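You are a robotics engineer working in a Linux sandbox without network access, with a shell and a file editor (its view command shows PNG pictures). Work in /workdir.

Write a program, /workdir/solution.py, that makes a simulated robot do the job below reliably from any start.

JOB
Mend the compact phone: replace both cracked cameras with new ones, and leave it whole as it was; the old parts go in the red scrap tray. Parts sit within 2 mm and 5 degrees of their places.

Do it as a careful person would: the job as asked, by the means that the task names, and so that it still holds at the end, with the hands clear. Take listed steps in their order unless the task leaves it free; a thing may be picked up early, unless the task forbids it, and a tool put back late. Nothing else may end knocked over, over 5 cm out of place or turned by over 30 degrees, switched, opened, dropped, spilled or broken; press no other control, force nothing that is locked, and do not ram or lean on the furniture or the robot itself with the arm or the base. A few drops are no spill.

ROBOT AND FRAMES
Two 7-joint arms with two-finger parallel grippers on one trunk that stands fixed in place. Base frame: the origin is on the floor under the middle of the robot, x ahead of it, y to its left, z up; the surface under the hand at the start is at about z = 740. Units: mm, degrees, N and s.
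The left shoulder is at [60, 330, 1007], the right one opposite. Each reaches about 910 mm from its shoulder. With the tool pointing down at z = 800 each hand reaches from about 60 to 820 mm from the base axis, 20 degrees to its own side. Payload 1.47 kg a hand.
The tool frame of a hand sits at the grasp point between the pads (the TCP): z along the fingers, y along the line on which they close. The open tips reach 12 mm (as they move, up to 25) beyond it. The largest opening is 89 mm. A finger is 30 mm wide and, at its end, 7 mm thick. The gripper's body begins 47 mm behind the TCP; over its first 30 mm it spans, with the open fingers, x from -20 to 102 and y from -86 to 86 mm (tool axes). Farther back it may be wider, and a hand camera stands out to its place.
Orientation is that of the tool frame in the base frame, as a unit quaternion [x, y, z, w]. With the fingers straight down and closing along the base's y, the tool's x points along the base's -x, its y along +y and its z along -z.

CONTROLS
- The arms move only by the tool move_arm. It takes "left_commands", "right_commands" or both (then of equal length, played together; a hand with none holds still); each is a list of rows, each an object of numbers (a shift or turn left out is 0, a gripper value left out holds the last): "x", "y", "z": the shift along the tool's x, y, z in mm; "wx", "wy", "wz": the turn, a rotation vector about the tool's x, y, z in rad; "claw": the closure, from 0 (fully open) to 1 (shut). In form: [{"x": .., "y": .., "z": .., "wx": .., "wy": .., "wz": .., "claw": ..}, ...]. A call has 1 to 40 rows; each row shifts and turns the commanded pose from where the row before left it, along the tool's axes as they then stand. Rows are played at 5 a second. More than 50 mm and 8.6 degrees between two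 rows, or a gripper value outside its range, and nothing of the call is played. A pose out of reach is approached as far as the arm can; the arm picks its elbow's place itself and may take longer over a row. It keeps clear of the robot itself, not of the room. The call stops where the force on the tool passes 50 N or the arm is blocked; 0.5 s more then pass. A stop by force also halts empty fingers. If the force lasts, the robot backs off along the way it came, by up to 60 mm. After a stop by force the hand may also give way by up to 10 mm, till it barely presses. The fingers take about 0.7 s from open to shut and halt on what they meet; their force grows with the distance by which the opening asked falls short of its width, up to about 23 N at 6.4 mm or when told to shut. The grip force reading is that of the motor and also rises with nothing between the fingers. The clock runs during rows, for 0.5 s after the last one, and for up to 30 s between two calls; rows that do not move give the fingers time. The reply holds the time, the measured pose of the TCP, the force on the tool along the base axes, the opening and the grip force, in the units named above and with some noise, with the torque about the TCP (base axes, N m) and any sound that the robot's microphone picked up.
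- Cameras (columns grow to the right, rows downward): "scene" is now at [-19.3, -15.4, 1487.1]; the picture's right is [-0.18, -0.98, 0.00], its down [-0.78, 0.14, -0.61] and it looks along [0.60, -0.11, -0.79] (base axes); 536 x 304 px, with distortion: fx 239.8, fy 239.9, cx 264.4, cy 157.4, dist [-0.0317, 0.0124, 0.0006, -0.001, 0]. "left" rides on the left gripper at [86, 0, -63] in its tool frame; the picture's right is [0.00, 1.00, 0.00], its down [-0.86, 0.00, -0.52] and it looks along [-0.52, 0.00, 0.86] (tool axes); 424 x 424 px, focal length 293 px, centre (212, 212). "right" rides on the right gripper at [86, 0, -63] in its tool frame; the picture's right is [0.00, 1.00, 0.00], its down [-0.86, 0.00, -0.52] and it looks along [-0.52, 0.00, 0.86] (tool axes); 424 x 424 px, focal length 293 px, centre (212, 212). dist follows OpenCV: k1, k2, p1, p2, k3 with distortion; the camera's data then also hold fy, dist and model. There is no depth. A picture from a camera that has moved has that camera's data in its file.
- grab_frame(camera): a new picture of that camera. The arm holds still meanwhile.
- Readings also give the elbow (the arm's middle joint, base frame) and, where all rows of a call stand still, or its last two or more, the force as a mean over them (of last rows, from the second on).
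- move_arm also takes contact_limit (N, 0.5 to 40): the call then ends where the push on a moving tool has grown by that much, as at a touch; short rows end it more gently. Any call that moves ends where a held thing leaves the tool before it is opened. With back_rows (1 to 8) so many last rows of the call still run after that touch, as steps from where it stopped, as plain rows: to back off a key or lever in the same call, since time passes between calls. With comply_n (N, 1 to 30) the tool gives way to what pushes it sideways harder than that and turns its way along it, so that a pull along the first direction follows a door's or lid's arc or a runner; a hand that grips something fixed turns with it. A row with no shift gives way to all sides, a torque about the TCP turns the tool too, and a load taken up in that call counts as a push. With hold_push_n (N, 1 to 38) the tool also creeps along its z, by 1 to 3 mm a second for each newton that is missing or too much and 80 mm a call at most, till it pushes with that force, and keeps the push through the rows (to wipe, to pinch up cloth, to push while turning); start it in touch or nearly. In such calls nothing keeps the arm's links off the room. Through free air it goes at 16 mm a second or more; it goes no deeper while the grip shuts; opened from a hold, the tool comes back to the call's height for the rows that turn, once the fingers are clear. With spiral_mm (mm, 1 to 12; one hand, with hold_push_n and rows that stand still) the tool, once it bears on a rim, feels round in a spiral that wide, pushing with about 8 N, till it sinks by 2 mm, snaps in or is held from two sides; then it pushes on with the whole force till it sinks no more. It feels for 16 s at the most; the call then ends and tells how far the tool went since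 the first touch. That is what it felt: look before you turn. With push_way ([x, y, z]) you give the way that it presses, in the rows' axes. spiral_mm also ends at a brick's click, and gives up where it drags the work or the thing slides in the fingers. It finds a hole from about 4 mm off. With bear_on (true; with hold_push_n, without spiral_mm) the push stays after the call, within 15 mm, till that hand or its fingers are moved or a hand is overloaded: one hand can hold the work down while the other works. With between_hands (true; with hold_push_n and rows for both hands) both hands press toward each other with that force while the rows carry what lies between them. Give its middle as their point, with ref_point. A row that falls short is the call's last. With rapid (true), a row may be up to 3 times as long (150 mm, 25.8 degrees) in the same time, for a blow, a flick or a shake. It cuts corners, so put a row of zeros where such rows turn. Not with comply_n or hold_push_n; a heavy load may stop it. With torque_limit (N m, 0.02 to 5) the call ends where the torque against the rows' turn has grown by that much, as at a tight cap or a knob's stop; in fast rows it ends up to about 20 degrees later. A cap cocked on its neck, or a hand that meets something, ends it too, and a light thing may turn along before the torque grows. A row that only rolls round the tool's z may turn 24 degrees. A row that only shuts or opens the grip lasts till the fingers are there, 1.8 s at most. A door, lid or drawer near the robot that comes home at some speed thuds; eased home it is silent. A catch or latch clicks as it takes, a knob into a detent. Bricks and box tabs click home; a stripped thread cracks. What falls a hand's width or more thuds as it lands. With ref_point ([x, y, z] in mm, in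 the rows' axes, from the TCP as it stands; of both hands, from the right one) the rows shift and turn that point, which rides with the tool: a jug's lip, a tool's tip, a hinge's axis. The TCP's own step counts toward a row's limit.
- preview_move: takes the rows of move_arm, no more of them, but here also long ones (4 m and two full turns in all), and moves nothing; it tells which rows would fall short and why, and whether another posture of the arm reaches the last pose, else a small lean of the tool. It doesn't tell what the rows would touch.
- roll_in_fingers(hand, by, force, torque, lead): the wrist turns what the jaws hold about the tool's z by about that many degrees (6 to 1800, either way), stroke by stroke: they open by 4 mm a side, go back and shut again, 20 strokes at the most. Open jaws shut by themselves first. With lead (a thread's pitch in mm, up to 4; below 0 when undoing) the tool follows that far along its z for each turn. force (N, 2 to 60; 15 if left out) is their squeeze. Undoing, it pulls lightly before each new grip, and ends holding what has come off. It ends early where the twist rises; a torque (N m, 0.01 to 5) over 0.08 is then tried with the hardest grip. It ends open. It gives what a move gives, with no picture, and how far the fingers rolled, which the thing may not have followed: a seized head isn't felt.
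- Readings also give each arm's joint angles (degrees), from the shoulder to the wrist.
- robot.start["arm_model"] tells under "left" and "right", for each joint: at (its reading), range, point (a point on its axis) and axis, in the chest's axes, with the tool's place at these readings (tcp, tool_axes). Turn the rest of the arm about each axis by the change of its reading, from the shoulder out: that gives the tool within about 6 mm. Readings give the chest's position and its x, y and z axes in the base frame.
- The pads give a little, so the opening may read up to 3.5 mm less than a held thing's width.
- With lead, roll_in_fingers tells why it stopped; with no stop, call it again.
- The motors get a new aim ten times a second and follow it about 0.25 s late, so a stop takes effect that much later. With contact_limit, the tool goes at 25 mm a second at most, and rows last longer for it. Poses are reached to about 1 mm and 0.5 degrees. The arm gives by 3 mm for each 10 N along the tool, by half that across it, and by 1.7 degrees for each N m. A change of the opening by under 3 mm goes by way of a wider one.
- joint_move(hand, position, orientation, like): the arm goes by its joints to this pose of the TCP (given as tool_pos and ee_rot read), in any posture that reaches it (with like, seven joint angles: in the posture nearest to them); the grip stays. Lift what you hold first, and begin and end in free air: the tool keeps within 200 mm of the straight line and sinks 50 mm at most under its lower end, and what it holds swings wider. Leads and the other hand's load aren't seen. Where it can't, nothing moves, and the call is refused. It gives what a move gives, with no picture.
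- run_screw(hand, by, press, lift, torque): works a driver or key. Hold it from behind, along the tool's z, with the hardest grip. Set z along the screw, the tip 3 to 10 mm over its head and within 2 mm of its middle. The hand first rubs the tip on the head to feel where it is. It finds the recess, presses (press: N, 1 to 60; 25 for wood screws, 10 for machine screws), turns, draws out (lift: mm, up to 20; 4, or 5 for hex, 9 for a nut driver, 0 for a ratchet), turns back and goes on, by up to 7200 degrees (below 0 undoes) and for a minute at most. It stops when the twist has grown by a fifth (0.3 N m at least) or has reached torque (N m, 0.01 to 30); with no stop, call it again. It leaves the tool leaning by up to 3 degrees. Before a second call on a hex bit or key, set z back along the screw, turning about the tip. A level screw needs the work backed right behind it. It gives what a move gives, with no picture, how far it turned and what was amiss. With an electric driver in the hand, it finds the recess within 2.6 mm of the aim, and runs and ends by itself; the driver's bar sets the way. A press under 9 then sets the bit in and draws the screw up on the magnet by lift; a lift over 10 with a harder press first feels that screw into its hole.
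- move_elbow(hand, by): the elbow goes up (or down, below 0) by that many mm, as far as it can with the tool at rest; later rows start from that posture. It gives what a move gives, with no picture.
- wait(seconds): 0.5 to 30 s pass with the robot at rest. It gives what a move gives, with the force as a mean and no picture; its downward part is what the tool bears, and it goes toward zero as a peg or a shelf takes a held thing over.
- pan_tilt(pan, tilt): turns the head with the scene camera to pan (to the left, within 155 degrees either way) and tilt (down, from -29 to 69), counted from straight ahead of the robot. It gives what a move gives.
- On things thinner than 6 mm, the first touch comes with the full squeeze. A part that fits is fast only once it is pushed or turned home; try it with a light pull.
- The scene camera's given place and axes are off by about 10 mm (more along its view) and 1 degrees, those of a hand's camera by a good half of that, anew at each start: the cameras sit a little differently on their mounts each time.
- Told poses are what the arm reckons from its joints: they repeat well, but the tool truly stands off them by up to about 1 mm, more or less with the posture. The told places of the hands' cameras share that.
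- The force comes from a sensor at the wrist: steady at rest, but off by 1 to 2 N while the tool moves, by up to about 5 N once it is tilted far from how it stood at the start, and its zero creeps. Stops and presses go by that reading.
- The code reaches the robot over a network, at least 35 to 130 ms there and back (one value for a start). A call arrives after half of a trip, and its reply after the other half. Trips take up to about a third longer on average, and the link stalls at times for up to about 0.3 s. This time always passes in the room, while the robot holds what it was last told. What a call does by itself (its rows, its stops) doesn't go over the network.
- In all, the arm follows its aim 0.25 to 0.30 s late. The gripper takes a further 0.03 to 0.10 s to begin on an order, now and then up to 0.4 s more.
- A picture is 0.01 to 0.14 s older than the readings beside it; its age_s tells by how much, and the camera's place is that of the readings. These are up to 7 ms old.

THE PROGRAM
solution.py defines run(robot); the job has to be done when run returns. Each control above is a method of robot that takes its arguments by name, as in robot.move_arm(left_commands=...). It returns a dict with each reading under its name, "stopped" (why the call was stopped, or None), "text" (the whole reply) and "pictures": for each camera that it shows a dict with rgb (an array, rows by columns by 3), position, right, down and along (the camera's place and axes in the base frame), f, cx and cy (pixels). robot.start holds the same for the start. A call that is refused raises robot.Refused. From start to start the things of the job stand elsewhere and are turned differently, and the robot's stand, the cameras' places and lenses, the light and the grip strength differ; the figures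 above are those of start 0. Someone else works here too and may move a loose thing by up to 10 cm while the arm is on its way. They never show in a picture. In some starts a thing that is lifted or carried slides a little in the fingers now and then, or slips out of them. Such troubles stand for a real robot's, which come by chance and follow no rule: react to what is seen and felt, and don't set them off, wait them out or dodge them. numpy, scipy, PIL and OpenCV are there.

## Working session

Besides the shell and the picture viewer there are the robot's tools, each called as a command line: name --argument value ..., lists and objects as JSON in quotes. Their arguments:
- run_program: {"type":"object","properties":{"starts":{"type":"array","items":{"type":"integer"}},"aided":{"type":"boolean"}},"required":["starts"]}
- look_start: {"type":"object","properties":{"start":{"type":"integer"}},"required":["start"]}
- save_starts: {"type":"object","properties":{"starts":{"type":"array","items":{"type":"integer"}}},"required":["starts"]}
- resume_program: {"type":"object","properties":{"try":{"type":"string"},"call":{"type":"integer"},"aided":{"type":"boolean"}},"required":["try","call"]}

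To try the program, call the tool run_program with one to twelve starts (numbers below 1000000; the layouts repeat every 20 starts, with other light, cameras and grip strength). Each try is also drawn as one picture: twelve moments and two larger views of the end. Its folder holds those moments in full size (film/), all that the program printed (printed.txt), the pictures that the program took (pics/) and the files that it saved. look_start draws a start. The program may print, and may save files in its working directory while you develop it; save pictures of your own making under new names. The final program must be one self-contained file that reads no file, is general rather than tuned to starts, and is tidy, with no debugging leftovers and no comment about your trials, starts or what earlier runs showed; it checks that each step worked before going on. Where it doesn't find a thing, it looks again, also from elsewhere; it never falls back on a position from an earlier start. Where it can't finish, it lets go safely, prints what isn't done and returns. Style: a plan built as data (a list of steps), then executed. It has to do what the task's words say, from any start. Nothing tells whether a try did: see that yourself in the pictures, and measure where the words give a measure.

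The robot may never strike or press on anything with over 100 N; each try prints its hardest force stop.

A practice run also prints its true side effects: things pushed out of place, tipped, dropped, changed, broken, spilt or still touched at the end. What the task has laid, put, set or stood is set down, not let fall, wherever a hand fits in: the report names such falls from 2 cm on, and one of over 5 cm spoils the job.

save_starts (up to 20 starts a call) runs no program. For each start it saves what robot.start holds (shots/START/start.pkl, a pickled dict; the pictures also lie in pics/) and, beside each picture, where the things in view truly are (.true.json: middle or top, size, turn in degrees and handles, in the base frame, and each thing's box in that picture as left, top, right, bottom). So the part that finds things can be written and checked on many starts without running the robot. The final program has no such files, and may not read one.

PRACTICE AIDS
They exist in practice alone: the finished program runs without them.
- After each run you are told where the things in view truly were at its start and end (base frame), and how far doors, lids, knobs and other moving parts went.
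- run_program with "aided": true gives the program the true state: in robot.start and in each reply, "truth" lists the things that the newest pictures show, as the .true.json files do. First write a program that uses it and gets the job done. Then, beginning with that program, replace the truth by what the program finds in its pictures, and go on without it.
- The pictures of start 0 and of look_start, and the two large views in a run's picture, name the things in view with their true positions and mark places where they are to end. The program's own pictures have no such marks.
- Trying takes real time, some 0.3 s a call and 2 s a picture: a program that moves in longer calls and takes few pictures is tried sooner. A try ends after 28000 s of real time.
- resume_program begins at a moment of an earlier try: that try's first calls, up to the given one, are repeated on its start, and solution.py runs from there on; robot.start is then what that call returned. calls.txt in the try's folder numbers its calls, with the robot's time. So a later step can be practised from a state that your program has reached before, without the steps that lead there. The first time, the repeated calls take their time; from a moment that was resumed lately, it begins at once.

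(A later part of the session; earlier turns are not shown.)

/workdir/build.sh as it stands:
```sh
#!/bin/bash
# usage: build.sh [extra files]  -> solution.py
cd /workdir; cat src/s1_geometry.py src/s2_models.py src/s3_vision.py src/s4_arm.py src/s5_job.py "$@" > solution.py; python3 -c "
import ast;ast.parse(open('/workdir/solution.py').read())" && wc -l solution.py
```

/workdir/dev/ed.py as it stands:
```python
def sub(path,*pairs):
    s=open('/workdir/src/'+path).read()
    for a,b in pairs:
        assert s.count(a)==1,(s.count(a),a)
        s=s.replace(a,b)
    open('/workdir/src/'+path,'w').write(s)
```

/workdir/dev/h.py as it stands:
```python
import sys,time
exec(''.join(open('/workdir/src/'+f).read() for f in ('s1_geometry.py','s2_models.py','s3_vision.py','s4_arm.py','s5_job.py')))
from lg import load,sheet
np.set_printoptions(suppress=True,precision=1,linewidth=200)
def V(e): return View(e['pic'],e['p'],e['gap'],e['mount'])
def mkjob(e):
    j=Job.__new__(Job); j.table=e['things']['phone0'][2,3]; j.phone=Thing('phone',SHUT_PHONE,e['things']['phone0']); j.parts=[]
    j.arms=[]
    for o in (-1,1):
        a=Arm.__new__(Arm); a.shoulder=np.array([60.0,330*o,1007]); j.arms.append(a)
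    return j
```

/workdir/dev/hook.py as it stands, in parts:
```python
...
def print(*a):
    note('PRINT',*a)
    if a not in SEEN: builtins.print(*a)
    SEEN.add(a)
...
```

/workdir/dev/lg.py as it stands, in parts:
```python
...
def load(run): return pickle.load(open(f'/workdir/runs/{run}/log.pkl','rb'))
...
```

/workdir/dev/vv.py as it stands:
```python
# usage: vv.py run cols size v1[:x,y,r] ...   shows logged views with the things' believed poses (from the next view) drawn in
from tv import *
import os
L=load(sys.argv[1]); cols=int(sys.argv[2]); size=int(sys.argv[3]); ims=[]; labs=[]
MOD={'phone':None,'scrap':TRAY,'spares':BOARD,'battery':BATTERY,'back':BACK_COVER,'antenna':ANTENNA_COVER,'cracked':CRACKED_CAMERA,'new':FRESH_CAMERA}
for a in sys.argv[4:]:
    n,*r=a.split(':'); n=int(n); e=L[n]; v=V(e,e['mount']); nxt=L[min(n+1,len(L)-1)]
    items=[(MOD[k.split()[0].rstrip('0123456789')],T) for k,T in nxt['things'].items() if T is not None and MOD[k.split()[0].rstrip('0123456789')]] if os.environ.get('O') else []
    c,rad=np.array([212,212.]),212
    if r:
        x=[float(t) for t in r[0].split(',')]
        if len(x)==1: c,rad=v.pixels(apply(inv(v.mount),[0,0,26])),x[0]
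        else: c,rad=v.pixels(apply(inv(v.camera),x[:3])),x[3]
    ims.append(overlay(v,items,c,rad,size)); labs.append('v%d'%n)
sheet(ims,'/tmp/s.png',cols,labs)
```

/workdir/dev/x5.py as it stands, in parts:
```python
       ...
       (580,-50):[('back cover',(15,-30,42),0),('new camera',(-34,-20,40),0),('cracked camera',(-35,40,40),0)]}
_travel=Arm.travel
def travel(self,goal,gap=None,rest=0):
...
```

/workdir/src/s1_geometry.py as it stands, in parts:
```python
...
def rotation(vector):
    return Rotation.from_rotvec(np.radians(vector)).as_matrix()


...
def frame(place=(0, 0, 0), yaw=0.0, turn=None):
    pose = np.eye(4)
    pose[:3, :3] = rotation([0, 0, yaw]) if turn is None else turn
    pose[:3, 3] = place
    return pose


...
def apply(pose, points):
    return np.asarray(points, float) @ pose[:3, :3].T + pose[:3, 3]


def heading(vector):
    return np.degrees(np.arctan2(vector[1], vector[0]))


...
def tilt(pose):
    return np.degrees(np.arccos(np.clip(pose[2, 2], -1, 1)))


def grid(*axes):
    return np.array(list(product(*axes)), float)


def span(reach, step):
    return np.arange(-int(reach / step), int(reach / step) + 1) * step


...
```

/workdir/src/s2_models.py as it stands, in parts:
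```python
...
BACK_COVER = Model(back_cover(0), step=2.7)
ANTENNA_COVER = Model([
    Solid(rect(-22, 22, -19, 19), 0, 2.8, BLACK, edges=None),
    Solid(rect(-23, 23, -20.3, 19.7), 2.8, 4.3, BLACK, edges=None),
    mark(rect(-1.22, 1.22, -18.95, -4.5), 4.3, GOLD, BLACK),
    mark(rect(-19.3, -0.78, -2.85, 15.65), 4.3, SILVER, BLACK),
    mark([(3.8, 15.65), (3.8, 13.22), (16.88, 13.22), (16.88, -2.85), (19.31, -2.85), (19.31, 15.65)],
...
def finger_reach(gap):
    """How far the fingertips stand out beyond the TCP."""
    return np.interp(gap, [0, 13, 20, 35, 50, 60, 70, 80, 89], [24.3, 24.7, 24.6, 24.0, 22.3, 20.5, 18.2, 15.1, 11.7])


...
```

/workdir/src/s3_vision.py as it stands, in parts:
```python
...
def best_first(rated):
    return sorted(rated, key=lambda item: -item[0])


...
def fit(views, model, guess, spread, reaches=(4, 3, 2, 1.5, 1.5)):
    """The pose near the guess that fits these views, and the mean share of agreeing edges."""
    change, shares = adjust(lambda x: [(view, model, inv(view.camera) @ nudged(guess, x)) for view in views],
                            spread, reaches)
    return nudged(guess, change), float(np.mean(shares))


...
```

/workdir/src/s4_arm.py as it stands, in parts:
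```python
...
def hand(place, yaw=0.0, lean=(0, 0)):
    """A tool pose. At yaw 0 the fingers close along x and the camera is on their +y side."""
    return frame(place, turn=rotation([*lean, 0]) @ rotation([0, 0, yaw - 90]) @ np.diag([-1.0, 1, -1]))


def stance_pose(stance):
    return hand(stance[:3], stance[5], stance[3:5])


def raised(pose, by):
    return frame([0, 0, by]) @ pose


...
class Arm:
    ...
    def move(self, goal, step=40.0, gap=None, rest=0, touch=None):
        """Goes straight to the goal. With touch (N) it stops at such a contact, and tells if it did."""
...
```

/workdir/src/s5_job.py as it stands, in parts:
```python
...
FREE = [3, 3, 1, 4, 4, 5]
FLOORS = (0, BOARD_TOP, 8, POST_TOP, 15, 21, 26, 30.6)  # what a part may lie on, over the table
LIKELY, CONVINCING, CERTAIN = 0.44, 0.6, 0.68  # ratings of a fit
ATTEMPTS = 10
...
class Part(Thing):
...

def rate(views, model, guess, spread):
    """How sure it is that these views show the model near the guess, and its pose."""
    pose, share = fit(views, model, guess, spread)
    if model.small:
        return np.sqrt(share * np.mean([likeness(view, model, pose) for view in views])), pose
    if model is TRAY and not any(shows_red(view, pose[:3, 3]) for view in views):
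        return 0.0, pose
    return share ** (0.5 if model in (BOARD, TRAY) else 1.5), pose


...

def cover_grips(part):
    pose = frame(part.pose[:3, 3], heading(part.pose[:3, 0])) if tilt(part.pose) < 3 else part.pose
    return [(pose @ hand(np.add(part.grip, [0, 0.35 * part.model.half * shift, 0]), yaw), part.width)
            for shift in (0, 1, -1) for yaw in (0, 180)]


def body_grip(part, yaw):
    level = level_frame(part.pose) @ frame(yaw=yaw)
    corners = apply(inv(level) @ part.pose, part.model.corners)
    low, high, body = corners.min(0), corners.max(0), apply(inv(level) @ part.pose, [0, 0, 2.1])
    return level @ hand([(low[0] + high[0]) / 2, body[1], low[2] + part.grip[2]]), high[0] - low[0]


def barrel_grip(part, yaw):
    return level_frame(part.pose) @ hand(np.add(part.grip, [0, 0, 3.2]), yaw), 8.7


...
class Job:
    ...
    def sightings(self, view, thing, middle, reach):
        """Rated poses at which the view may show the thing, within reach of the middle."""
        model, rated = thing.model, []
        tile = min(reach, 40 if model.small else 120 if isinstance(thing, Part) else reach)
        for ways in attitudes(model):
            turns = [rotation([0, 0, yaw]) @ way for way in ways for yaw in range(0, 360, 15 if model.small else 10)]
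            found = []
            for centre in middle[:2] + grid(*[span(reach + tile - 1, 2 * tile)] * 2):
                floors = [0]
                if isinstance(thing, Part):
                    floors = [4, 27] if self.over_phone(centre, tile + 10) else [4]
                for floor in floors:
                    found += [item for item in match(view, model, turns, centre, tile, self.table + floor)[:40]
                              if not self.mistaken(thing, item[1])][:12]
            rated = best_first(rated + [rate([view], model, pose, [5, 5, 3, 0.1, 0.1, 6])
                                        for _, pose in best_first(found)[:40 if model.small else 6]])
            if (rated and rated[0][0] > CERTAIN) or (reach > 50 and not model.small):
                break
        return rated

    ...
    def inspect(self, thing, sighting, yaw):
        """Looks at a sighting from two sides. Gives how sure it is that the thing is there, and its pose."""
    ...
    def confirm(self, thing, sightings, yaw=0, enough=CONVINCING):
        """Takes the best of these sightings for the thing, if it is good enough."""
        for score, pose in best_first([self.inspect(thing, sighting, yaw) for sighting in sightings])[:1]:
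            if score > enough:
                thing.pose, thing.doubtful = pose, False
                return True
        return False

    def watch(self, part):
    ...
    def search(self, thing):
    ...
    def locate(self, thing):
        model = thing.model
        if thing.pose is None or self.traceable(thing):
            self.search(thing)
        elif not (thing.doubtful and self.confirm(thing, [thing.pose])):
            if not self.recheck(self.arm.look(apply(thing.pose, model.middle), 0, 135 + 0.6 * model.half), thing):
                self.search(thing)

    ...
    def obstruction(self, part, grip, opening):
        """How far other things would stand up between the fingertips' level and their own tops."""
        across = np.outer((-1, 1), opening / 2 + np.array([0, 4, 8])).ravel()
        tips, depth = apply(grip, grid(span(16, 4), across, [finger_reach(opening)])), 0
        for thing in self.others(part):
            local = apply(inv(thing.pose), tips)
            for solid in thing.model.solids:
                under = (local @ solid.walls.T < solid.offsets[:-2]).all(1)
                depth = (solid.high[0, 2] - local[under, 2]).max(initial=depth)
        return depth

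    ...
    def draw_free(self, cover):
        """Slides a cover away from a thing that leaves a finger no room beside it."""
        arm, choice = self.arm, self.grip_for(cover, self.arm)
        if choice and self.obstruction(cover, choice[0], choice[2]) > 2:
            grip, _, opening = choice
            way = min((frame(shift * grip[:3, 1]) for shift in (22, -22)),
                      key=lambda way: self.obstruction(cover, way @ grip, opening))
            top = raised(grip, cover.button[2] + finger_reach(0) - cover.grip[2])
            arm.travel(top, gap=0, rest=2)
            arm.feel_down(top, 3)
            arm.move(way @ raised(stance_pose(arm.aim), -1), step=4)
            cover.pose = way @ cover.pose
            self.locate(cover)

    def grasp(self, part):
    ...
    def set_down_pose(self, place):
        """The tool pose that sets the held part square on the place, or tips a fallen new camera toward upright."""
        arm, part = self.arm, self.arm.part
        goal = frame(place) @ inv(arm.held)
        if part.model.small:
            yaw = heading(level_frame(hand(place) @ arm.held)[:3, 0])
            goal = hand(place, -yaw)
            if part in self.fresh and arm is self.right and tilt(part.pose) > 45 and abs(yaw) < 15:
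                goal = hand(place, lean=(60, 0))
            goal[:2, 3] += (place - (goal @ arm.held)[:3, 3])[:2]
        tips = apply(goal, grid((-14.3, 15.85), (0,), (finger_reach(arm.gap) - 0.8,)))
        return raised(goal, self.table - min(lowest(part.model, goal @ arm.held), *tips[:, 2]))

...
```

```bash
cd /workdir/dev; cat > p3.py <<'E'
from ed import sub
sub('s5_job.py',
('''            arm.move(way @ raised(stance_pose(arm.aim), -1), step=4)
            cover.pose = way @ cover.pose
            self.locate(cover)
''','''            arm.move(raised(stance_pose(arm.aim), -2.5), step=1.5)
            arm.move(way @ stance_pose(arm.aim), step=3)
            cover.pose, cover.doubtful = way @ cover.pose, True
            self.locate(cover)
'''),
('''def cover_grips(part):
    pose = frame(part.pose[:3, 3], heading(part.pose[:3, 0])) if tilt(part.pose) < 3 else part.pose
    return [(pose @ hand(np.add(part.grip, [0, 0.35 * part.model.half * shift, 0]), yaw), part.width)
            for shift in (0, 1, -1) for yaw in (0, 180)]


''',''),
('''def barrel_grip(part, yaw):''','''def cover_grips(part):
    """Upright grips on the sloping edges of a cover that leans steeply, then those square to the cover."""
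    sloping = [(grip @ frame([shift, 0, 0]), width) for shift in (0, 10, -10)
               for grip, width in (body_grip(part, yaw) for yaw in range(0, 360, 90))
               if tilt(part.pose) > 25 and width < 70 and abs(grip[:3, 1] @ part.pose[:3, 2]) < 0.3]
    pose = frame(part.pose[:3, 3], heading(part.pose[:3, 0])) if tilt(part.pose) < 3 else part.pose
    return sloping + [(pose @ hand(np.add(part.grip, [0, 0.35 * part.model.half * shift, 0]), yaw), part.width)
                      for shift in (0, 1, -1) for yaw in (0, 180)]


def barrel_grip(part, yaw):'''),
('''        if part.model.small:
            yaw = heading(''','''        if part.model.small or tilt(hand(place) @ arm.held) > 20:
            yaw = heading('''),
('''        for score, pose in best_first([self.inspect(thing, sighting, yaw) for sighting in sightings])[:1]:
            if score > enough:
                thing.pose, thing.doubtful = pose, False
                return True
        return False
''','''        best = enough
        for sighting in sightings:
            score, pose = self.inspect(thing, sighting, yaw)
            if score > best:
                best, thing.pose, thing.doubtful = score, pose, False
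            if best > BEYOND_DOUBT:
                break
        return best > enough
'''),
('LIKELY, CONVINCING, CERTAIN = 0.44, 0.6, 0.68','LIKELY, CONVINCING, CERTAIN, BEYOND_DOUBT = 0.44, 0.6, 0.68, 0.76'))
E
python3 p3.py
python3 - <<'E'
s=open('/workdir/dev/x5.py').read()
a=s.index('CASES='); b=s.index('_travel=')
s=s[:a]+'''CASES={(680,-50):[('back cover',(-70.5,-10,14),0),('antenna cover',(-64,-40,12),0)],
       (580,-100):[('antenna cover',(-36,-50,40),0)],
       (630,-50):[('antenna cover',(-31,-30,40),0)],
       (630,-100):[('antenna cover',(-10,-75,40),0),('back cover',(-52,-30,42),0)],
       (580,-50):[('back cover',(-25,-60,42),0),('antenna cover',(-44,-20,40),0)]}
'''+s[b:]
open('/workdir/dev/x5.py','w').write(s)
E
cd ..; ./build.sh dev/hook.py dev/x5.py
```

```text
1421 solution.py
```

run_program --starts '[9,11,12,1,13]' --aided true

```text
start 9: the program ran to its end; ended at 444 s after 317 calls; force stops 1, the hardest at 50 N; side effects: none; picture: runs/035_start9/film.png
truly, at the start (base frame, mm): fresh camera middle [518.0, -273.0, 755.0], turned -59.0 degrees; fresh camera middle [561.0, -248.0, 755.0], turned -59.0 degrees; back cover middle [680.0, -50.0, 771.0], turned -90.0 degrees; mend scrap top [730.0, 185.0, 744.0], turned -90.0 degrees; spares board middle [541.0, -265.0, 745.0], turned -59.0 degrees
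truly, at the end (base frame, mm): back cover middle [680.0, -50.0, 771.0], turned -90.0 degrees; mend scrap top [731.0, 185.0, 744.0], turned -90.0 degrees; front cover middle [588.0, 460.0, 749.0], turned -90.0 degrees; spares board middle [541.0, -265.0, 745.0], turned -59.0 degrees
DROP back cover (-70.5, -10, 14)
take off the back cover: the back cover slipped out of the fingers
take off the antenna cover: the arm was stopped on its way
The phone is mended.
cpu 56 clock   444  pics 76

start 11: the program ran to its end; ended at 536 s after 207 calls; force stops 0; side effects: none; picture: runs/035_start11/film.png
truly, at the start (base frame, mm): fresh camera middle [544.0, -304.0, 755.0], turned -74.0 degrees; fresh camera middle [593.0, -290.0, 755.0], turned -74.0 degrees; back cover middle [630.0, -50.0, 771.0], turned -90.0 degrees; mend scrap top [680.0, 185.0, 744.0], turned -90.0 degrees; spares board middle [570.0, -302.0, 745.0], turned -74.0 degrees; red scrap tray middle [680.0, 185.0, 750.0], turned -90.0 degrees
truly, at the end (base frame, mm): grey battery middle [630.0, -42.0, 769.0], turned -90.0 degrees; fresh camera middle [544.0, -304.0, 755.0], turned -74.0 degrees; fresh camera middle [593.0, -290.0, 755.0], turned -74.0 degrees; antenna cover middle [588.0, -91.0, 757.0], turned -99.0 degrees; back cover middle [537.0, -50.0, 745.0], turned -92.0 degrees; cracked camera middle [617.0, -97.0, 771.0], turned -90.0 degrees; cracked camera middle [643.0, -97.0, 771.0], turned -90.0 degrees; mend scrap top [680.0, 185.0, 744.0], turned -90.0 degrees; red scrap tray middle [680.0, 185.0, 750.0], turned -90.0 degrees; compact phone leaflet middle [832.0, -139.0, 873.0], turned -102.0 degrees; front cover middle [538.0, 460.0, 749.0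], turned -90.0 degrees; spares board middle [570.0, -302.0, 745.0], turned -74.0 degrees; screen window middle [620.0, 428.0, 752.0], turned -90.0 degrees; number keypad middle [620.0, 496.0, 754.0], turned -90.0 degrees; fascia parts board middle [610.0, 460.0, 745.0], turned -90.0 degrees; back shell middle [525.0, 665.0, 745.0], turned -90.0 degrees
DROP antenna cover (-31, -30, 40)
take off the antenna cover: the antenna cover slipped out of the fingers
take off the antenna cover: the fingers missed the antenna cover
take off the antenna cover: the fingers do not get down to the antenna cover
^^^^^^^^^^^^^^^
RuntimeError: dev limit

cpu 237 clock   536  pics 64

start 12: the program ran to its end; ended at 472 s after 172 calls; force stops 0; side effects: none; picture: runs/035_start12/film.png
truly, at the start (base frame, mm): fresh camera middle [486.0, -322.0, 755.0], turned -81.0 degrees; fresh camera middle [536.0, -315.0, 755.0], turned -81.0 degrees; back cover middle [580.0, -100.0, 771.0], turned -90.0 degrees; cracked camera middle [567.0, -147.0, 771.0], turned -90.0 degrees; cracked camera middle [593.0, -147.0, 771.0], turned -90.0 degrees; mend scrap top [630.0, 135.0, 744.0], turned -90.0 degrees; red scrap tray middle [630.0, 135.0, 750.0], turned -90.0 degrees; spares board middle [512.0, -323.0, 745.0], turned -81.0 degrees; screen window middle [570.0, 378.0, 752.0], turned -90.0 degrees; front cover middle [488.0, 410.0, 749.0], turned -90.0 degrees; fascia parts board middle [560.0, 410.0, 745.0], turned -90.0 degrees
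truly, at the end (base frame, mm): grey battery middle [580.0, -92.0, 769.0], turned -90.0 degrees; fresh camera middle [486.0, -322.0, 755.0], turned -81.0 degrees; fresh camera middle [536.0, -315.0, 755.0], turned -81.0 degrees; antenna cover middle [540.0, -150.0, 756.0], turned -90.0 degrees; back cover middle [475.0, -107.0, 745.0], turned -91.0 degrees; cracked camera middle [567.0, -147.0, 771.0], turned -90.0 degrees; cracked camera middle [593.0, -147.0, 771.0], turned -90.0 degrees; mend scrap top [630.0, 135.0, 744.0], turned -90.0 degrees; spares board middle [512.0, -323.0, 745.0], turned -81.0 degrees; red scrap tray middle [630.0, 135.0, 750.0], turned -90.0 degrees; compact phone leaflet middle [870.0, -188.0, 873.0], turned -80.0 degrees; front cover middle [488.0, 410.0, 749.0], turned -90.0 degrees; number keypad middle [570.0, 446.0, 754.0], turned -90.0 degrees; screen window middle [570.0, 378.0, 752.0], turned -90.0 degrees; fascia parts board middle [560.0, 410.0, 745.0], turned -90.0 degrees; back shell middle [475.0, 615.0, 745.0], turned -90.0 degrees
DROP antenna cover (-36, -50, 40)
take off the antenna cover: the antenna cover slipped out of the fingers
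take off the antenna cover: the fingers do not get down to the antenna cover
take off the antenna cover: the fingers missed the antenna cover
^^^^^^^^^^^^^^^
RuntimeError: dev limit

cpu 237 clock   472  pics 58

start 1: the program ran to its end; ended at 481 s after 177 calls; force stops 0; side effects: none; picture: runs/035_start1/film.png
truly, at the start (base frame, mm): fresh camera middle [618.0, -360.0, 755.0], turned -57.0 degrees; fresh camera middle [660.0, -333.0, 755.0], turned -57.0 degrees; back cover middle [630.0, -100.0, 771.0], turned -90.0 degrees; cracked camera middle [643.0, -147.0, 771.0], turned -90.0 degrees; mend scrap top [680.0, 135.0, 744.0], turned -90.0 degrees; red scrap tray middle [680.0, 135.0, 750.0], turned -90.0 degrees; spares board middle [641.0, -350.0, 745.0], turned -57.0 degrees; screen window middle [620.0, 378.0, 752.0], turned -90.0 degrees; front cover middle [538.0, 410.0, 749.0], turned -90.0 degrees; call keypad middle [695.0, 368.0, 754.0], turned -90.0 degrees; fascia parts board middle [610.0, 410.0, 745.0], turned -90.0 degrees; number keypad middle [620.0, 446.0, 754.0], turned -90.0 degrees
truly, at the end (base frame, mm): grey battery middle [630.0, -92.0, 769.0], turned -90.0 degrees; fresh camera middle [618.0, -360.0, 755.0], turned -57.0 degrees; fresh camera middle [660.0, -333.0, 755.0], turned -57.0 degrees; antenna cover middle [630.0, -141.0, 771.0], turned -89.0 degrees; back cover middle [528.0, -133.0, 745.0], turned -90.0 degrees; cracked camera middle [643.0, -147.0, 771.0], turned -90.0 degrees; mend scrap top [680.0, 135.0, 744.0], turned -90.0 degrees; front cover middle [538.0, 410.0, 749.0], turned -90.0 degrees; back shell middle [525.0, 615.0, 745.0], turned -90.0 degrees; number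 keypad middle [620.0, 446.0, 754.0], turned -90.0 degrees; screen window middle [620.0, 378.0, 752.0], turned -90.0 degrees; fascia parts board middle [610.0, 410.0, 745.0], turned -90.0 degrees; spares board middle [641.0, -350.0, 745.0], turned -57.0 degrees
DROP back cover (-52, -30, 42)
take off the back cover: the back cover slipped out of the fingers
take off the back cover: the back cover was not found
take off the back cover: other parts were heard to come loose
Not done: take off the back cover; take off the antenna cover; scrap the first cracked camera; scrap the second cracked camera; see that the battery is fast; fit the first new camera; fit the second new camera; fit the antenna cover; fit the back cover; see that the first cracked camera is in the tray; see that the second cracked camera is in the tray
cpu 206 clock   481  pics 74

start 13: the program ran to its end; ended at 579 s after 248 calls; force stops 0; side effects: none; picture: runs/035_start13/film.png
truly, at the start (base frame, mm): fresh camera middle [461.0, -170.0, 755.0], turned -57.0 degrees; fresh camera middle [503.0, -143.0, 755.0], turned -57.0 degrees; back cover middle [580.0, -50.0, 771.0], turned -90.0 degrees; cracked camera middle [567.0, -97.0, 771.0], turned -90.0 degrees; cracked camera middle [593.0, -97.0, 771.0], turned -90.0 degrees; mend scrap top [630.0, 185.0, 744.0], turned -90.0 degrees; red scrap tray middle [630.0, 185.0, 750.0], turned -90.0 degrees; spares board middle [485.0, -161.0, 745.0], turned -57.0 degrees; screen window middle [570.0, 428.0, 752.0], turned -90.0 degrees; front cover middle [488.0, 460.0, 749.0], turned -90.0 degrees; call keypad middle [645.0, 418.0, 754.0], turned -90.0 degrees; fascia parts board middle [560.0, 460.0, 745.0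], turned -90.0 degrees; number keypad middle [570.0, 496.0, 754.0], turned -90.0 degrees
truly, at the end (base frame, mm): grey battery middle [580.0, -42.0, 769.0], turned -90.0 degrees; fresh camera middle [478.0, -145.0, 750.0], turned -70.0 degrees; antenna cover middle [545.0, -47.0, 758.0], turned -90.0 degrees; back cover middle [473.0, -12.0, 745.0], turned -91.0 degrees; cracked camera middle [567.0, -97.0, 771.0], turned -90.0 degrees; cracked camera middle [593.0, -97.0, 771.0], turned -90.0 degrees; mend scrap top [630.0, 185.0, 744.0], turned -90.0 degrees; spares board middle [477.0, -161.0, 745.0], turned -56.0 degrees; compact phone leaflet middle [823.0, -181.0, 873.0], turned -83.0 degrees; red scrap tray middle [630.0, 185.0, 750.0], turned -90.0 degrees; front cover middle [488.0, 460.0, 749.0], turned -90.0 degrees; screen window middle [570.0, 428.0, 752.0], turned -90.0 degrees; number keypad middle [570.0, 496.0, 754.0], turned -90.0 degrees; fascia parts board middle [560.0, 460.0, 745.0], turned -90.0 degrees; back shell middle [475.0, 665.0, 745.0], turned -90.0 degrees; call keypad middle [645.0, 418.0, 754.0], turned -90.0 degrees
DROP back cover (-25, -60, 42)
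take off the back cover: the back cover slipped out of the fingers
DROP antenna cover (-44, -20, 40)
take off the antenna cover: the antenna cover slipped out of the fingers
take off the antenna cover: the fingers missed the antenna cover
take off the antenna cover: the arm was stopped on its way
^^^^^^^^^^^^^^^
RuntimeError: dev limit

cpu 237 clock   578  pics 75
```

```bash
cd /workdir; grep -A42 'DROP back' runs/035_start9/trace.txt | grep -v sightings | cut -c1-170; echo; grep -A40 'DROP antenna' runs/035_start11/trace.txt | grep -v sightings| cut -c1-170
```

```text
   65   PRINT DROP back cover (-70.5, -10, 14) T(610.1 -64.4 780.8 y89.8 t179.3)
   65 PRINT take off the back cover: the back cover slipped out of the fingers
   66 set_gap -> 4.0 F [-0.1, -0.1, 0.0]
   68 take_off back cover
   68  search back cover
   70      * grey battery (680.0, -42.0, 769.0) -90.0 0
   70      * antenna cover (680.0, -91.0, 770.0) -90.0 0
   70      * back cover (609.0, -60.0, 745.0) -90.0 0
   75   inspect -> back cover at [648.9 -45.5 772.2]: [0.95 T(609.3 -59.5 740.1 y-0.4 t0.1)]
   75   confirm -> back cover True -1.00 T(609.3 -59.5 740.1 y-0.4 t0.1)
   75  grasp back cover
   75   draw_free back cover
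   89    feel_down -> 0.20 xy [0.4 0.3] F [-0.6, -0.1, 0.7] gap 0.0
   92    search back cover
   96        * back cover (598.0, -59.0, 745.0) -90.0 0
  100     inspect -> back cover at [679.3 -48.2 772.2]: [0.10 T(635.7 -19.6 816.7 y49.3 t48.0)]
  119     inspect -> back cover at [602.2 -54.2 746.2]: [0.87 T(597.8 -58.6 740.2 y-0.5 t0.1)]
  119     confirm -> back cover True -1.00 T(597.8 -58.6 740.2 y-0.5 t0.1)
  133   recheck -> back cover v23 True 0.95 T(597.6 -58.6 740.0 y-0.6 t0.0)
  139   feel_down -> 2.87 xy [-0.4  0.2] F [-0.3, 0.1, 0.0] gap 74.8
  143   feel_down -> 0.37 xy [-0.4 -0.1] F [-0.2, 0.4, -0.1] gap 62.8
  144   set_gap -> 60.0 F [-0.4, 0.1, 0.8]
  147  lay_down [right]
  153   feel_down -> -0.36 xy [0.5 0.3] F [-0.5, -0.2, 0.6] gap 60.0
  155   set_gap -> 72.0 F [-0.1, 0.1, -0.2]
  157     * back cover (578.0, -66.0, 745.0) -90.0 0
  157  recheck -> back cover v24 True 0.96 T(578.0 -65.8 739.9 y-0.0 t0.0)
  157 take_off antenna cover
  162  inspect -> antenna cover at [679.8 -91.1 767.3]: [0.86 T(679.8 -90.4 768.3 y-0.2 t0.6)]
  162  confirm -> antenna cover True -1.00 T(679.8 -90.4 768.3 y-0.2 t0.6) seat [0.  0.8 1. ] y-0.2 mis 0.87
  162  grasp antenna cover
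  168   recheck -> antenna cover v28 True 0.95 T(679.9 -90.6 767.9 y-0.4 t0.6) seat [0.  0.6 0.7] y-0.3 mis 0.75
  172   feel_down -> -0.54 xy [0.  0.4] F [-0.1, 0.7, -0.7] gap 54.0
  174   set_gap -> 46.0 F [0.2, 0.6, -0.2]
  175   ~ heard: pop F [0.1, -0.1, -0.3] z 797.7
  176  lay_down [right]

   90   PRINT DROP antenna cover (-31, -30, 40) T(599.4 -80.5 805.2 y90.2 t179.8)
   90 PRINT take off the antenna cover: the antenna cover slipped out of the fingers
   91 take_off antenna cover
   91  search antenna cover
   93      * antenna cover (584.0, -95.0, 757.0) -118.0 38
   98   inspect -> antenna cover at [607.2 -84.6 772.3]: [0.91 T(585.2 -95.0 755.0 y-29.8 t37.2)]
   98   confirm -> antenna cover True -1.00 T(585.2 -95.0 755.0 y-29.8 t37.2)
   98  grasp antenna cover
  119   recheck -> antenna cover v22 True 0.97 T(585.1 -95.1 755.3 y-29.9 t37.2)
  121   recheck -> antenna cover v23 True 0.95 T(585.2 -95.0 755.4 y-29.9 t37.2)
  125   feel_down -> 9.69 xy [0.5 0.4] F [-0.3, 0.3, 1.0] gap 54.0
  128   feel_down -> 7.69 xy [0.2 0.4] F [-0.8, -0.1, 1.2] gap 48.8
  129   set_gap -> 0.0 F [-0.3, 0.4, 0.4]
  129 PRINT take off the antenna cover: the fingers missed the antenna cover
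  130 set_gap -> 4.0 F [0.1, -0.2, 0.8]
  131 take_off antenna cover
  131  search antenna cover
  134      * antenna cover (584.0, -95.0, 757.0) -115.0 39
  139   inspect -> antenna cover at [607.2 -84.6 772.3]: [0.94 T(585.7 -95.6 754.6 y-26.0 t38.2)]
  139   confirm -> antenna cover True -1.00 T(585.7 -95.6 754.6 y-26.0 t38.2)
  139  grasp antenna cover
  165   recheck -> antenna cover v27 True 0.94 T(585.8 -94.9 754.8 y-25.7 t38.2)
  172   recheck -> antenna cover v28 True 0.94 T(585.3 -95.5 754.9 y-26.1 t38.2)
  175   feel_down -> 11.77 xy [-0.4  0.4] F [-0.2, 0.4, 1.2] gap 53.5
  178   feel_down -> 10.97 xy [-0.6 -0.1] F [-0.5, 0.5, 1.6] gap 48.4
  178 PRINT take off the antenna cover: the fingers do not get down to the antenna cover
  179 set_gap -> 52.4 F [0.3, 0.2, 1.9]
  180 take_off antenna cover
  180  search antenna cover
  183      * antenna cover (584.0, -95.0, 757.0) -113.0 39
  183      * back cover (529.0, -50.0, 745.0) -90.0 0
  187   inspect -> antenna cover at [607.  -84.  772.3]: [0.91 T(585.9 -94.7 755.4 y-25.1 t38.4)]
  187   confirm -> antenna cover True -1.00 T(585.9 -94.7 755.4 y-25.1 t38.4)
  187  grasp antenna cover
  214   recheck -> antenna cover v32 True 0.96 T(586.1 -94.8 755.4 y-24.9 t38.4)
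```

```bash
cd /workdir; grep -A58 'DROP back' runs/035_start9/trace.txt | grep -v sightings | cut -c1-200 | tail -12; grep -A14 'STOP' runs/035_start13/trace.txt | grep -v sightings| cut -c1-200; grep -B12 'STOP' runs/035_start13/trace.txt | grep -v sightings| cut -c1-200; echo; grep -A30 'DROP back' runs/035_start1/trace.txt | cut -c1-170
```

```text
  178 lay_down [right]
  186  feel_down -> 0.85 xy [-0.8  0.2] F [0.1, 0.3, 0.2] gap 46.0
  187  set_gap -> 58.4 F [0.1, 0.4, -0.1]
  189 take_off antenna cover
  190     * antenna cover (581.0, 41.0, 742.0) -90.0 0
  190  recheck -> antenna cover v29 True 0.92 T(580.7 41.9 740.3 y-0.1 t0.0)
  190 scrap cracked camera
  195  inspect -> scrap tray at [738.  185.6 740.2]: [0.86 T(729.6 185.3 739.7 y-180.0 t0.1)]
  195  confirm -> scrap tray True -1.00 T(729.6 185.3 739.7 y-180.0 t0.1)
  200  inspect -> cracked camera at [ 666.8 -102.8  765.9]: [0.71 T(667.2 -102.2 766.4 y0.9 t0.0)]
  200  confirm -> cracked camera True -1.00 T(667.2 -102.2 766.4 y0.9 t0.0) seat [0.4 0.6 0.5] y0.9 mis 0.88
  200  grasp cracked camera
  172 ~ STOP stopped in row 3 (right hand): the held thing left the tool; the commanded pose is now the measured one
  172 PRINT take off the antenna cover: the arm was stopped on its way
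  173 set_gap -> 8.2 F [-0.4, -0.3, 0.0]
  174 take_off antenna cover
  174  search antenna cover
  176      * back cover (475.0, -12.0, 745.0) -90.0 0
  181   inspect -> antenna cover at [565.2 -66.6 771.8]: [0.97 T(545.2 -44.9 756.7 y0.0 t45.6)]
  181   confirm -> antenna cover True -1.00 T(545.2 -44.9 756.7 y0.0 t45.6)
  181  grasp antenna cover
  206   recheck -> antenna cover v31 True 0.93 T(545.1 -45.0 756.3 y-0.3 t45.6)
  210   feel_down -> 7.07 xy [0.8 0.2] F [-0.4, -0.5, -0.1] gap 53.7
  212   feel_down -> 4.47 xy [0.6 0.1] F [-0.4, -0.5, 0.2] gap 49.6
  214   set_gap -> 0.0 F [-2.1, -0.3, 3.9]
--
  260 ~ STOP stopped in row 2 (right hand): the held thing left the tool; the commanded pose is now the measured one
  260 set_gap -> 4.1 F [-0.9, -0.4, 0.1]
  261 take_off antenna cover
  261  search antenna cover
  264      * antenna cover (546.0, -46.0, 759.0) -90.0 49
  264      * back cover (473.0, -12.0, 745.0) -91.0 0
  268   inspect -> antenna cover at [479.1 -84.5 745.8]: [0.16 T(432.6 -120.3 761.9 y-146.6 t53.8)]
  283   inspect -> antenna cover at [562.4 -61.9 771.8]: [0.98 T(546.8 -45.1 757.5 y-0.1 t49.2)]
  283   confirm -> antenna cover True -1.00 T(546.8 -45.1 757.5 y-0.1 t49.2)
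  283  grasp antenna cover
  308   recheck -> antenna cover v41 True 0.97 T(546.9 -44.9 757.3 y-0.1 t49.2)
--
  318 ~ STOP stopped in row 3 (right hand): the held thing left the tool; the commanded pose is now the measured one
  318 PRINT take off the antenna cover: the arm was stopped on its way
  319 set_gap -> 8.2 F [-0.4, -0.8, 0.1]
  320 take_off antenna cover
  320  search antenna cover
  326      * antenna cover (545.0, -46.0, 759.0) -90.0 48
  331   inspect -> antenna cover at [477.2 -82.6 745.8]: [0.17 T(474.0 -97.1 756.8 y-149.4 t52.7)]
  344   inspect -> antenna cover at [562.4 -63.4 771.8]: [0.90 T(546.1 -45.3 756.9 y0.1 t48.0)]
  344   confirm -> antenna cover True -1.00 T(546.1 -45.3 756.9 y0.1 t48.0)
  344  grasp antenna cover
  364   recheck -> antenna cover v47 True 0.98 T(546.4 -45.5 756.9 y0.3 t48.0)
--
  374 ~ STOP stopped in row 2 (right hand): the held thing left the tool; the commanded pose is now the measured one
  374 set_gap -> 2.4 F [-1.9, -1.3, 0.5]
  375 take_off antenna cover
  375  search antenna cover
  377      * antenna cover (544.0, -47.0, 758.0) -90.0 46
  382   inspect -> antenna cover at [464.7 -64.2 745.8]: [0.06 T(497.5 -98.0 739.9 y123.5 t0.0)]
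  395   inspect -> antenna cover at [561.  -61.4 771.8]: [0.97 T(544.9 -45.6 756.4 y-0.2 t45.5)]
  395   confirm -> antenna cover True -1.00 T(544.9 -45.6 756.4 y-0.2 t45.5)
  395  grasp antenna cover
  418   recheck -> antenna cover v53 True 0.95 T(545.3 -45.9 756.2 y-0.1 t45.5)
  423   feel_down -> 5.50 xy [0.3 0.1] F [-0.4, -1.0, 1.3] gap 53.7
  131      * antenna cover (544.0, -46.0, 758.0) -90.0 46
  135   inspect -> antenna cover at [564.7 -65.  771.8]: [0.97 T(545.0 -45.0 756.8 y-0.0 t45.6)]
  135   confirm -> antenna cover True -1.00 T(545.0 -45.0 756.8 y-0.0 t45.6)
  135  grasp antenna cover
  156   recheck -> antenna cover v27 True 0.98 T(545.7 -45.5 756.8 y-0.0 t45.6)
  160   feel_down -> 7.57 xy [0.2 0.6] F [-0.3, -0.4, 0.4] gap 53.7
  163   feel_down -> 3.97 xy [ 0.3 -0.4] F [-0.4, -0.2, 0.5] gap 48.3
  165   set_gap -> 0.0 F [-2.2, -0.2, 3.2]
  165 PRINT take off the antenna cover: the fingers missed the antenna cover
  170 set_gap -> 0.0 F [-3.3, -1.1, 5.0]
  172 ~ STOP stopped in row 3 (right hand): the held thing left the tool; the commanded pose is now the measured one
--
  224      * antenna cover (545.0, -45.0, 758.0) -90.0 47
  224      * back cover (474.0, -12.0, 745.0) -91.0 0
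  228   inspect -> antenna cover at [564.  -65.9 771.8]: [0.97 T(545.5 -44.6 756.6 y-0.2 t46.4)]
  228   confirm -> antenna cover True -1.00 T(545.5 -44.6 756.6 y-0.2 t46.4)
  228  grasp antenna cover
  250   recheck -> antenna cover v35 True 0.94 T(545.9 -45.2 756.5 y0.1 t46.4)
  253   feel_down -> 6.28 xy [0.2 0.2] F [-0.5, -0.4, 0.6] gap 53.7
  257   feel_down -> 4.58 xy [ 0. -0.] F [-0.3, -0.6, 0.7] gap 48.3
  258   set_gap -> 0.0 F [-3.4, -0.7, 3.1]
  258 PRINT take off the antenna cover: the fingers missed the antenna cover
  260 ~ STOP stopped in row 2 (right hand): the held thing left the tool; the commanded pose is now the measured one
--
  268   inspect -> antenna cover at [479.1 -84.5 745.8]: [0.16 T(432.6 -120.3 761.9 y-146.6 t53.8)]
  283   inspect -> antenna cover at [562.4 -61.9 771.8]: [0.98 T(546.8 -45.1 757.5 y-0.1 t49.2)]
  283   confirm -> antenna cover True -1.00 T(546.8 -45.1 757.5 y-0.1 t49.2)
  283  grasp antenna cover
  308   recheck -> antenna cover v41 True 0.97 T(546.9 -44.9 757.3 y-0.1 t49.2)
  311   feel_down -> 6.64 xy [ 0.4 -0.3] F [-0.5, -0.8, 0.7] gap 53.7
  314   feel_down -> 5.44 xy [ 0.1 -0.3] F [-0.3, -0.9, 0.4] gap 49.3
  316   set_gap -> 0.0 F [-1.5, -0.8, 2.2]
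  316 PRINT take off the antenna cover: the fingers missed the antenna cover
  317 set_gap -> 0.0 F [-1.2, -0.8, 2.5]
  318 ~ STOP stopped in row 3 (right hand): the held thing left the tool; the commanded pose is now the measured one
--
  331   inspect -> antenna cover at [477.2 -82.6 745.8]: [0.17 T(474.0 -97.1 756.8 y-149.4 t52.7)]
  344   inspect -> antenna cover at [562.4 -63.4 771.8]: [0.90 T(546.1 -45.3 756.9 y0.1 t48.0)]
  344   confirm -> antenna cover True -1.00 T(546.1 -45.3 756.9 y0.1 t48.0)
  344  grasp antenna cover
  364   recheck -> antenna cover v47 True 0.98 T(546.4 -45.5 756.9 y0.3 t48.0)
  368   feel_down -> 6.44 xy [ 0.  -0.1] F [-0.5, -0.9, 0.7] gap 53.7
  371   feel_down -> 4.84 xy [-0.2 -0.4] F [-0.8, -0.8, 0.5] gap 48.3
  372   set_gap -> 0.0 F [-2.4, 0.0, 1.1]
  372 PRINT take off the antenna cover: the fingers missed the antenna cover
  374 ~ STOP stopped in row 2 (right hand): the held thing left the tool; the commanded pose is now the measured one

   65   PRINT DROP back cover (-52, -30, 42) T(577.7 -135.6 805.4 y90.2 t179.6)
   65 PRINT take off the back cover: the back cover slipped out of the fingers
   65 take_off back cover
   65  search back cover
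   67      * grey battery (630.0, -92.0, 769.0) -90.0 0
   67      * antenna cover (630.0, -141.0, 770.0) -90.0 0
   67      * back cover (581.0, -133.0, 760.0) -80.0 33
   72   sightings -> back cover v16 [[0.32 T(579.3 -131.3 762.6 y10.2 t48.0)] [0.15 T(579.1 -132.0 759.9 y10.3 t36.0)]]
   72   sightings -> back cover v17 [[0.28 T(581.1 -117.7 741.8 y10.1 t0.0)] [0.27 T(581.2 -135.6 751.4 y10.1 t12.0)]]
   72   inspect -> back cover at [ 610.9 -104.7  771.4]: [0.31 T(579.2 -131.4 762.3 y10.1 t48.0)]
   72   confirm -> back cover False -1.00 T(577.7 -130.6 781.8 y0.1 t0.4)
   86   sightings -> back cover v18 [[0.27 T(481.0 -398.7 744.2 y-89.4 t0.0)] [0.27 T(481.0 -398.8 744.2 y-89.3 t0.0)]]
   91   sightings -> back cover v19 [[0.29 T(441.7 -362.9 744.2 y180.0 t0.0)] [0.28 T(441.7 -362.8 744.3 y-0.0 t0.0)]]
   97   sightings -> back cover v20 [[0.19 T(932.9 -398.3 745.3 y90.3 t0.0)] [0.18 T(936.2 -400.5 743.7 y-89.8 t0.0)]]
  108   sightings -> back cover v21 [[0.17 T(581.7 -129.4 742.9 y7.0 t0.0)] [0.16 T(579.8 -137.3 763.5 y9.2 t0.0)]]
  116   sightings -> back cover v22 [[0.27 T(482.5 -396.5 744.5 y-90.3 t0.0)] [0.27 T(482.7 -395.8 744.9 y-90.4 t0.0)]]
  122   sightings -> back cover v23 [[0.18 T(514.2 -403.9 744.3 y90.3 t0.0)] [0.13 T(574.2 -134.7 762.3 y10.8 t0.0)]]
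  128   sightings -> back cover v24 [[0.12 T(549.3 208.7 746.2 y-89.7 t0.0)] [0.01 T(704.3 298.3 743.9 y-91.2 t0.0)]]
  135   sightings -> back cover v25 [[0.27 T(464.1 -411.9 743.4 y-89.7 t0.0)] [0.27 T(481.5 -411.4 744.0 y90.2 t0.0)]]
  142   sightings -> back cover v26 [[0.20 T(723.2 303.4 753.8 y-90.0 t0.0)] [0.20 T(723.2 303.4 753.9 y90.0 t0.0)]]
  148   sightings -> back cover v27 [[0.28 T(438.3 -359.5 743.7 y-179.9 t0.0)] [0.27 T(438.5 -378.4 744.4 y0.1 t0.0)]]
  154   sightings -> back cover v28 [[0.38 T(578.5 -133.0 763.4 y9.2 t0.0)] [0.24 T(584.5 -134.4 749.4 y6.4 t0.0)]]
  161   sightings -> back cover v29 [[0.19 T(586.9 -161.2 742.5 y-169.9 t0.0)] [0.18 T(587.6 -165.9 743.1 y10.0 t0.0)]]
  168   sightings -> back cover v30 [[0.33 T(653.3 -411.3 743.4 y90.4 t0.0)] [0.26 T(437.5 -373.4 744.3 y-179.9 t0.0)]]
  176   sightings -> back cover v31 [[0.23 T(473.7 303.4 745.4 y-89.9 t0.0)] [0.23 T(653.6 303.5 744.1 y90.2 t0.0)]]
  186   sightings -> back cover v32 [[0.10 T(577.9 -130.6 745.0 y9.1 t0.0)] [0.10 T(576.2 -131.4 743.6 y18.5 t0.0)]]
  191   sightings -> back cover v33 [[0.18 T(579.4 -120.6 740.8 y6.5 t0.0)] [0.17 T(574.9 -137.0 762.1 y10.1 t0.0)]]
  197   sightings -> back cover v34 [[0.19 T(446.5 400.8 744.8 y-0.2 t0.0)] [0.19 T(446.5 401.5 744.8 y179.8 t0.0)]]
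  204   sightings -> back cover v35 [[0.29 T(579.8 -110.2 741.9 y8.7 t0.0)] [0.11 T(570.1 -75.5 744.7 y-166.6 t0.0)]]
  211   sightings -> back cover v36 [[0.06 T(731.7 293.3 743.6 y89.8 t0.0)] [0.06 T(785.5 160.3 743.4 y180.0 t0.0)]]
  216   sightings -> back cover v37 [[0.21 T(576.8 -135.8 767.4 y-169.7 t0.0)] [0.19 T(577.2 -137.9 767.4 y10.0 t0.0)]]
```

```bash
cd /workdir; grep -B3 -A3 'was stopped' runs/035_start9/trace.txt | cut -c1-250; cd dev; O=1 python3 vv.py 035_start1 2 500 16:581,-133,760,130 17:581,-133,760,130
```

```text
  175   ~ heard: pop F [0.1, -0.1, -0.3] z 797.7
  176  lay_down [right]
  178   ~ STOP stopped in row 4 (right hand): the force on the tool passed its limit at 50 N (the readings are from after the stop); the commanded pose is 
  178 PRINT take off the antenna cover: the arm was stopped on its way
  178 lay_down [right]
  186  feel_down -> 0.85 xy [-0.8  0.2] F [0.1, 0.3, 0.2] gap 46.0
  187  set_gap -> 58.4 F [0.1, 0.4, -0.1]
```

View /tmp/s.png

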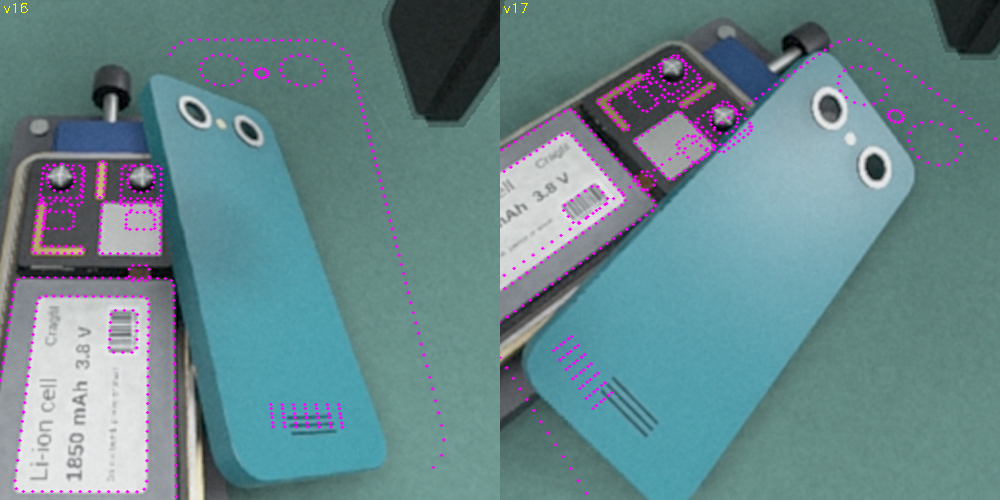

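```bash
cd /workdir/dev; cat > p4.py <<'E'
from ed import sub
sub('s5_job.py',
('''def rate(views, model, guess, spread):
    """How sure it is that these views show the model near the guess, and its pose."""
    pose, share = fit(views, model, guess, spread)
''','''def rate(views, model, guess, spread):
    """How sure it is that these views show the model near the guess, and its pose."""
    if spread is FREE and model is BACK_COVER:
        guess, _ = fit(views, model, guess, [6, 6, 6, 10, 10, 5], reaches=(16, 12, 9, 6))
    pose, share = fit(views, model, guess, spread)
'''),
('''            turns = [rotation([0, 0, yaw]) @ way for way in ways for yaw in range(0, 360, 15 if model.small else 10)]
''','''            yaws = range(0, 360, 15 if model.small else 10)
            if len(ways) > 1 and not model.small:
                yaws = heading(thing.pose[:3, 0]) + span(50, 10)
            turns = [rotation([0, 0, yaw]) @ way for way in ways for yaw in yaws]
'''),
('''        tips, depth = apply(grip, grid(span(16, 4), across, [finger_reach(opening)])), 0
''','''        tips = apply(grip, grid(span(16, 4), across, [finger_reach(opening)]))
        depth = max(self.table - tips[:, 2].min() - 2, 0)
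'''),
('for shift in (0, 10, -10)\n','for shift in (0, 10, -10, 18, -18)\n'))
E
python3 p4.py
cat > c7.py <<'E'
exec(open('h.py').read())
class A:
    def __init__(s,vs): s.vs=list(vs)
    def turns_to(s,p): return True
    def look(s,*a): return s.vs.pop(0)
import re
for run in sys.argv[1:]:
    L=load(run); tr=open('../runs/'+run+'/trace.txt').read().split('\n'); n=0
    for i,l in enumerate(tr):
        m=re.search(r'inspect -> (back|antenna) cover at \[(.*?)\]: (.*)',l)
        if m and n<4:
            n+=1
            v0=[int(re.search(r' v(\d+) ',x).group(1)) for x in tr[max(i-6,0):i] if 'sightings' in x][-2:]
            if len(v0)<2 or v0[1]!=v0[0]+1: continue
            e=L[v0[0]]; j=mkjob(e); j.arm=A([V(L[k]) for k in v0]); nm=m.group(1)+' cover'
            th=Part(nm,BACK_COVER if 'back' in nm else ANTENNA_COVER,e['things'][[k for k in e['things'] if k.startswith(nm)][0]],fallen=True)
            t=time.time(); sc,p=j.inspect(th,frame([float(x) for x in m.group(2).split()]),0)
            tt=[o for o in e['truth'] if o['name']==nm]
            print(run,nm,v0,'%.2f'%sc,p[:3,3],'y%.0f t%.0f'%(heading(p[:3,0]),tilt(p)),'| was',m.group(3)[:5],'| truth',[(o['centre'],o['yaw']+90,o['tilt']) for o in tt],'%.0fs'%(time.time()-t),flush=True)
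E
python3 c7.py 035_start1 035_start13 033_start12 033_start11 033_start13 033_start7
```

```text
035_start1 back cover [16, 17] 0.85 [ 583.1 -133.   755.2] y10 t33 | was [0.31 | truth [([581.0, -133.0, 760.0], 10.0, 33)] 7s
035_start1 back cover [43, 44] 0.95 [ 583.1 -132.8  755.8] y10 t33 | was [0.24 | truth [([581.0, -133.0, 760.0], 10.0, 33)] 5s
035_start1 back cover [70, 71] 0.90 [ 583.  -132.8  755.6] y10 t33 | was [0.90 | truth [([581.0, -133.0, 760.0], 10.0, 33)] 5s
035_start13 back cover [16, 17] 0.82 [530.4 -87.9 757.8] y3 t29 | was [0.82 | truth [([529.0, -88.0, 762.0], 2.0, 29)] 5s
035_start13 antenna cover [25, 26] 0.97 [545.  -45.  756.8] y-0 t46 | was [0.97 | truth [([544.0, -46.0, 758.0], 0.0, 46)] 6s
035_start13 antenna cover [29, 30] 0.97 [545.2 -44.9 756.7] y0 t46 | was [0.97 | truth [([544.0, -46.0, 758.0], 0.0, 46)] 6s
033_start12 back cover [16, 17] 0.87 [ 616.7 -103.4  757.8] y-5 t37 | was [0.36 | truth [([619.0, -104.0, 762.0], -5.0, 37)] 5s
033_start12 back cover [43, 44] 0.84 [ 616.8 -103.3  757.9] y-5 t37 | was [0.84 | truth [([619.0, -104.0, 762.0], -5.0, 37)] 5s
033_start12 back cover [46, 47] 0.82 [ 616.9 -103.6  758. ] y-5 t37 | was [0.82 | truth [([619.0, -104.0, 762.0], -5.0, 37)] 5s
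033_start12 back cover [49, 50] 0.85 [ 616.5 -103.4  757.8] y-5 t37 | was [0.85 | truth [([619.0, -104.0, 762.0], -5.0, 37)] 4s
033_start11 back cover [19, 20] 0.90 [591.7 -43.  756.7] y-7 t34 | was [0.90 | truth [([589.0, -43.0, 761.0], -6.0, 34)] 5s
033_start11 back cover [23, 24] 0.11 [673.2 -40.8 765.9] y-90 t0 | was [0.11 | truth [([526.0, 36.0, 745.0], -15.0, 0)] 5s
033_start11 back cover [25, 26] 0.94 [526.4  35.7 740. ] y-16 t0 | was [0.94 | truth [([526.0, 36.0, 745.0], -15.0, 0)] 2s
033_start13 back cover [16, 17] 0.83 [614.1 -80.7 757.7] y-6 t37 | was [0.83 | truth [([617.0, -81.0, 762.0], -6.0, 37)] 3s
033_start13 back cover [19, 20] 0.84 [614.3 -80.7 757.4] y-7 t37 | was [0.84 | truth [([617.0, -81.0, 762.0], -6.0, 37)] 3s
033_start13 back cover [22, 23] 0.80 [614.1 -80.5 757.9] y-6 t37 | was [0.80 | truth [([617.0, -81.0, 762.0], -6.0, 37)] 4s
033_start13 back cover [25, 26] 0.81 [614.1 -80.6 758. ] y-6 t37 | was [0.81 | truth [([617.0, -81.0, 762.0], -6.0, 37)] 6s
033_start7 back cover [16, 17] 0.27 [ 680.1 -144.4  769.5] y2 t2 | was [0.18 | truth [([680.0, -120.0, 773.0], 0.0, 4)] 4s
033_start7 back cover [18, 19] 0.27 [ 680.2 -105.6  767.6] y0 t4 | was [0.25 | truth [([680.0, -120.0, 773.0], 0.0, 4)] 4s
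033_start7 back cover [20, 21] 0.93 [ 680.3 -120.4  768.6] y0 t4 | was [0.93 | truth [([680.0, -120.0, 773.0], 0.0, 4)] 5s
033_start7 back cover [22, 23] 0.09 [710.1  -5.8 767.1] y90 t0 | was [0.09 | truth [([680.0, -120.0, 773.0], 0.0, 4)] 6s
```

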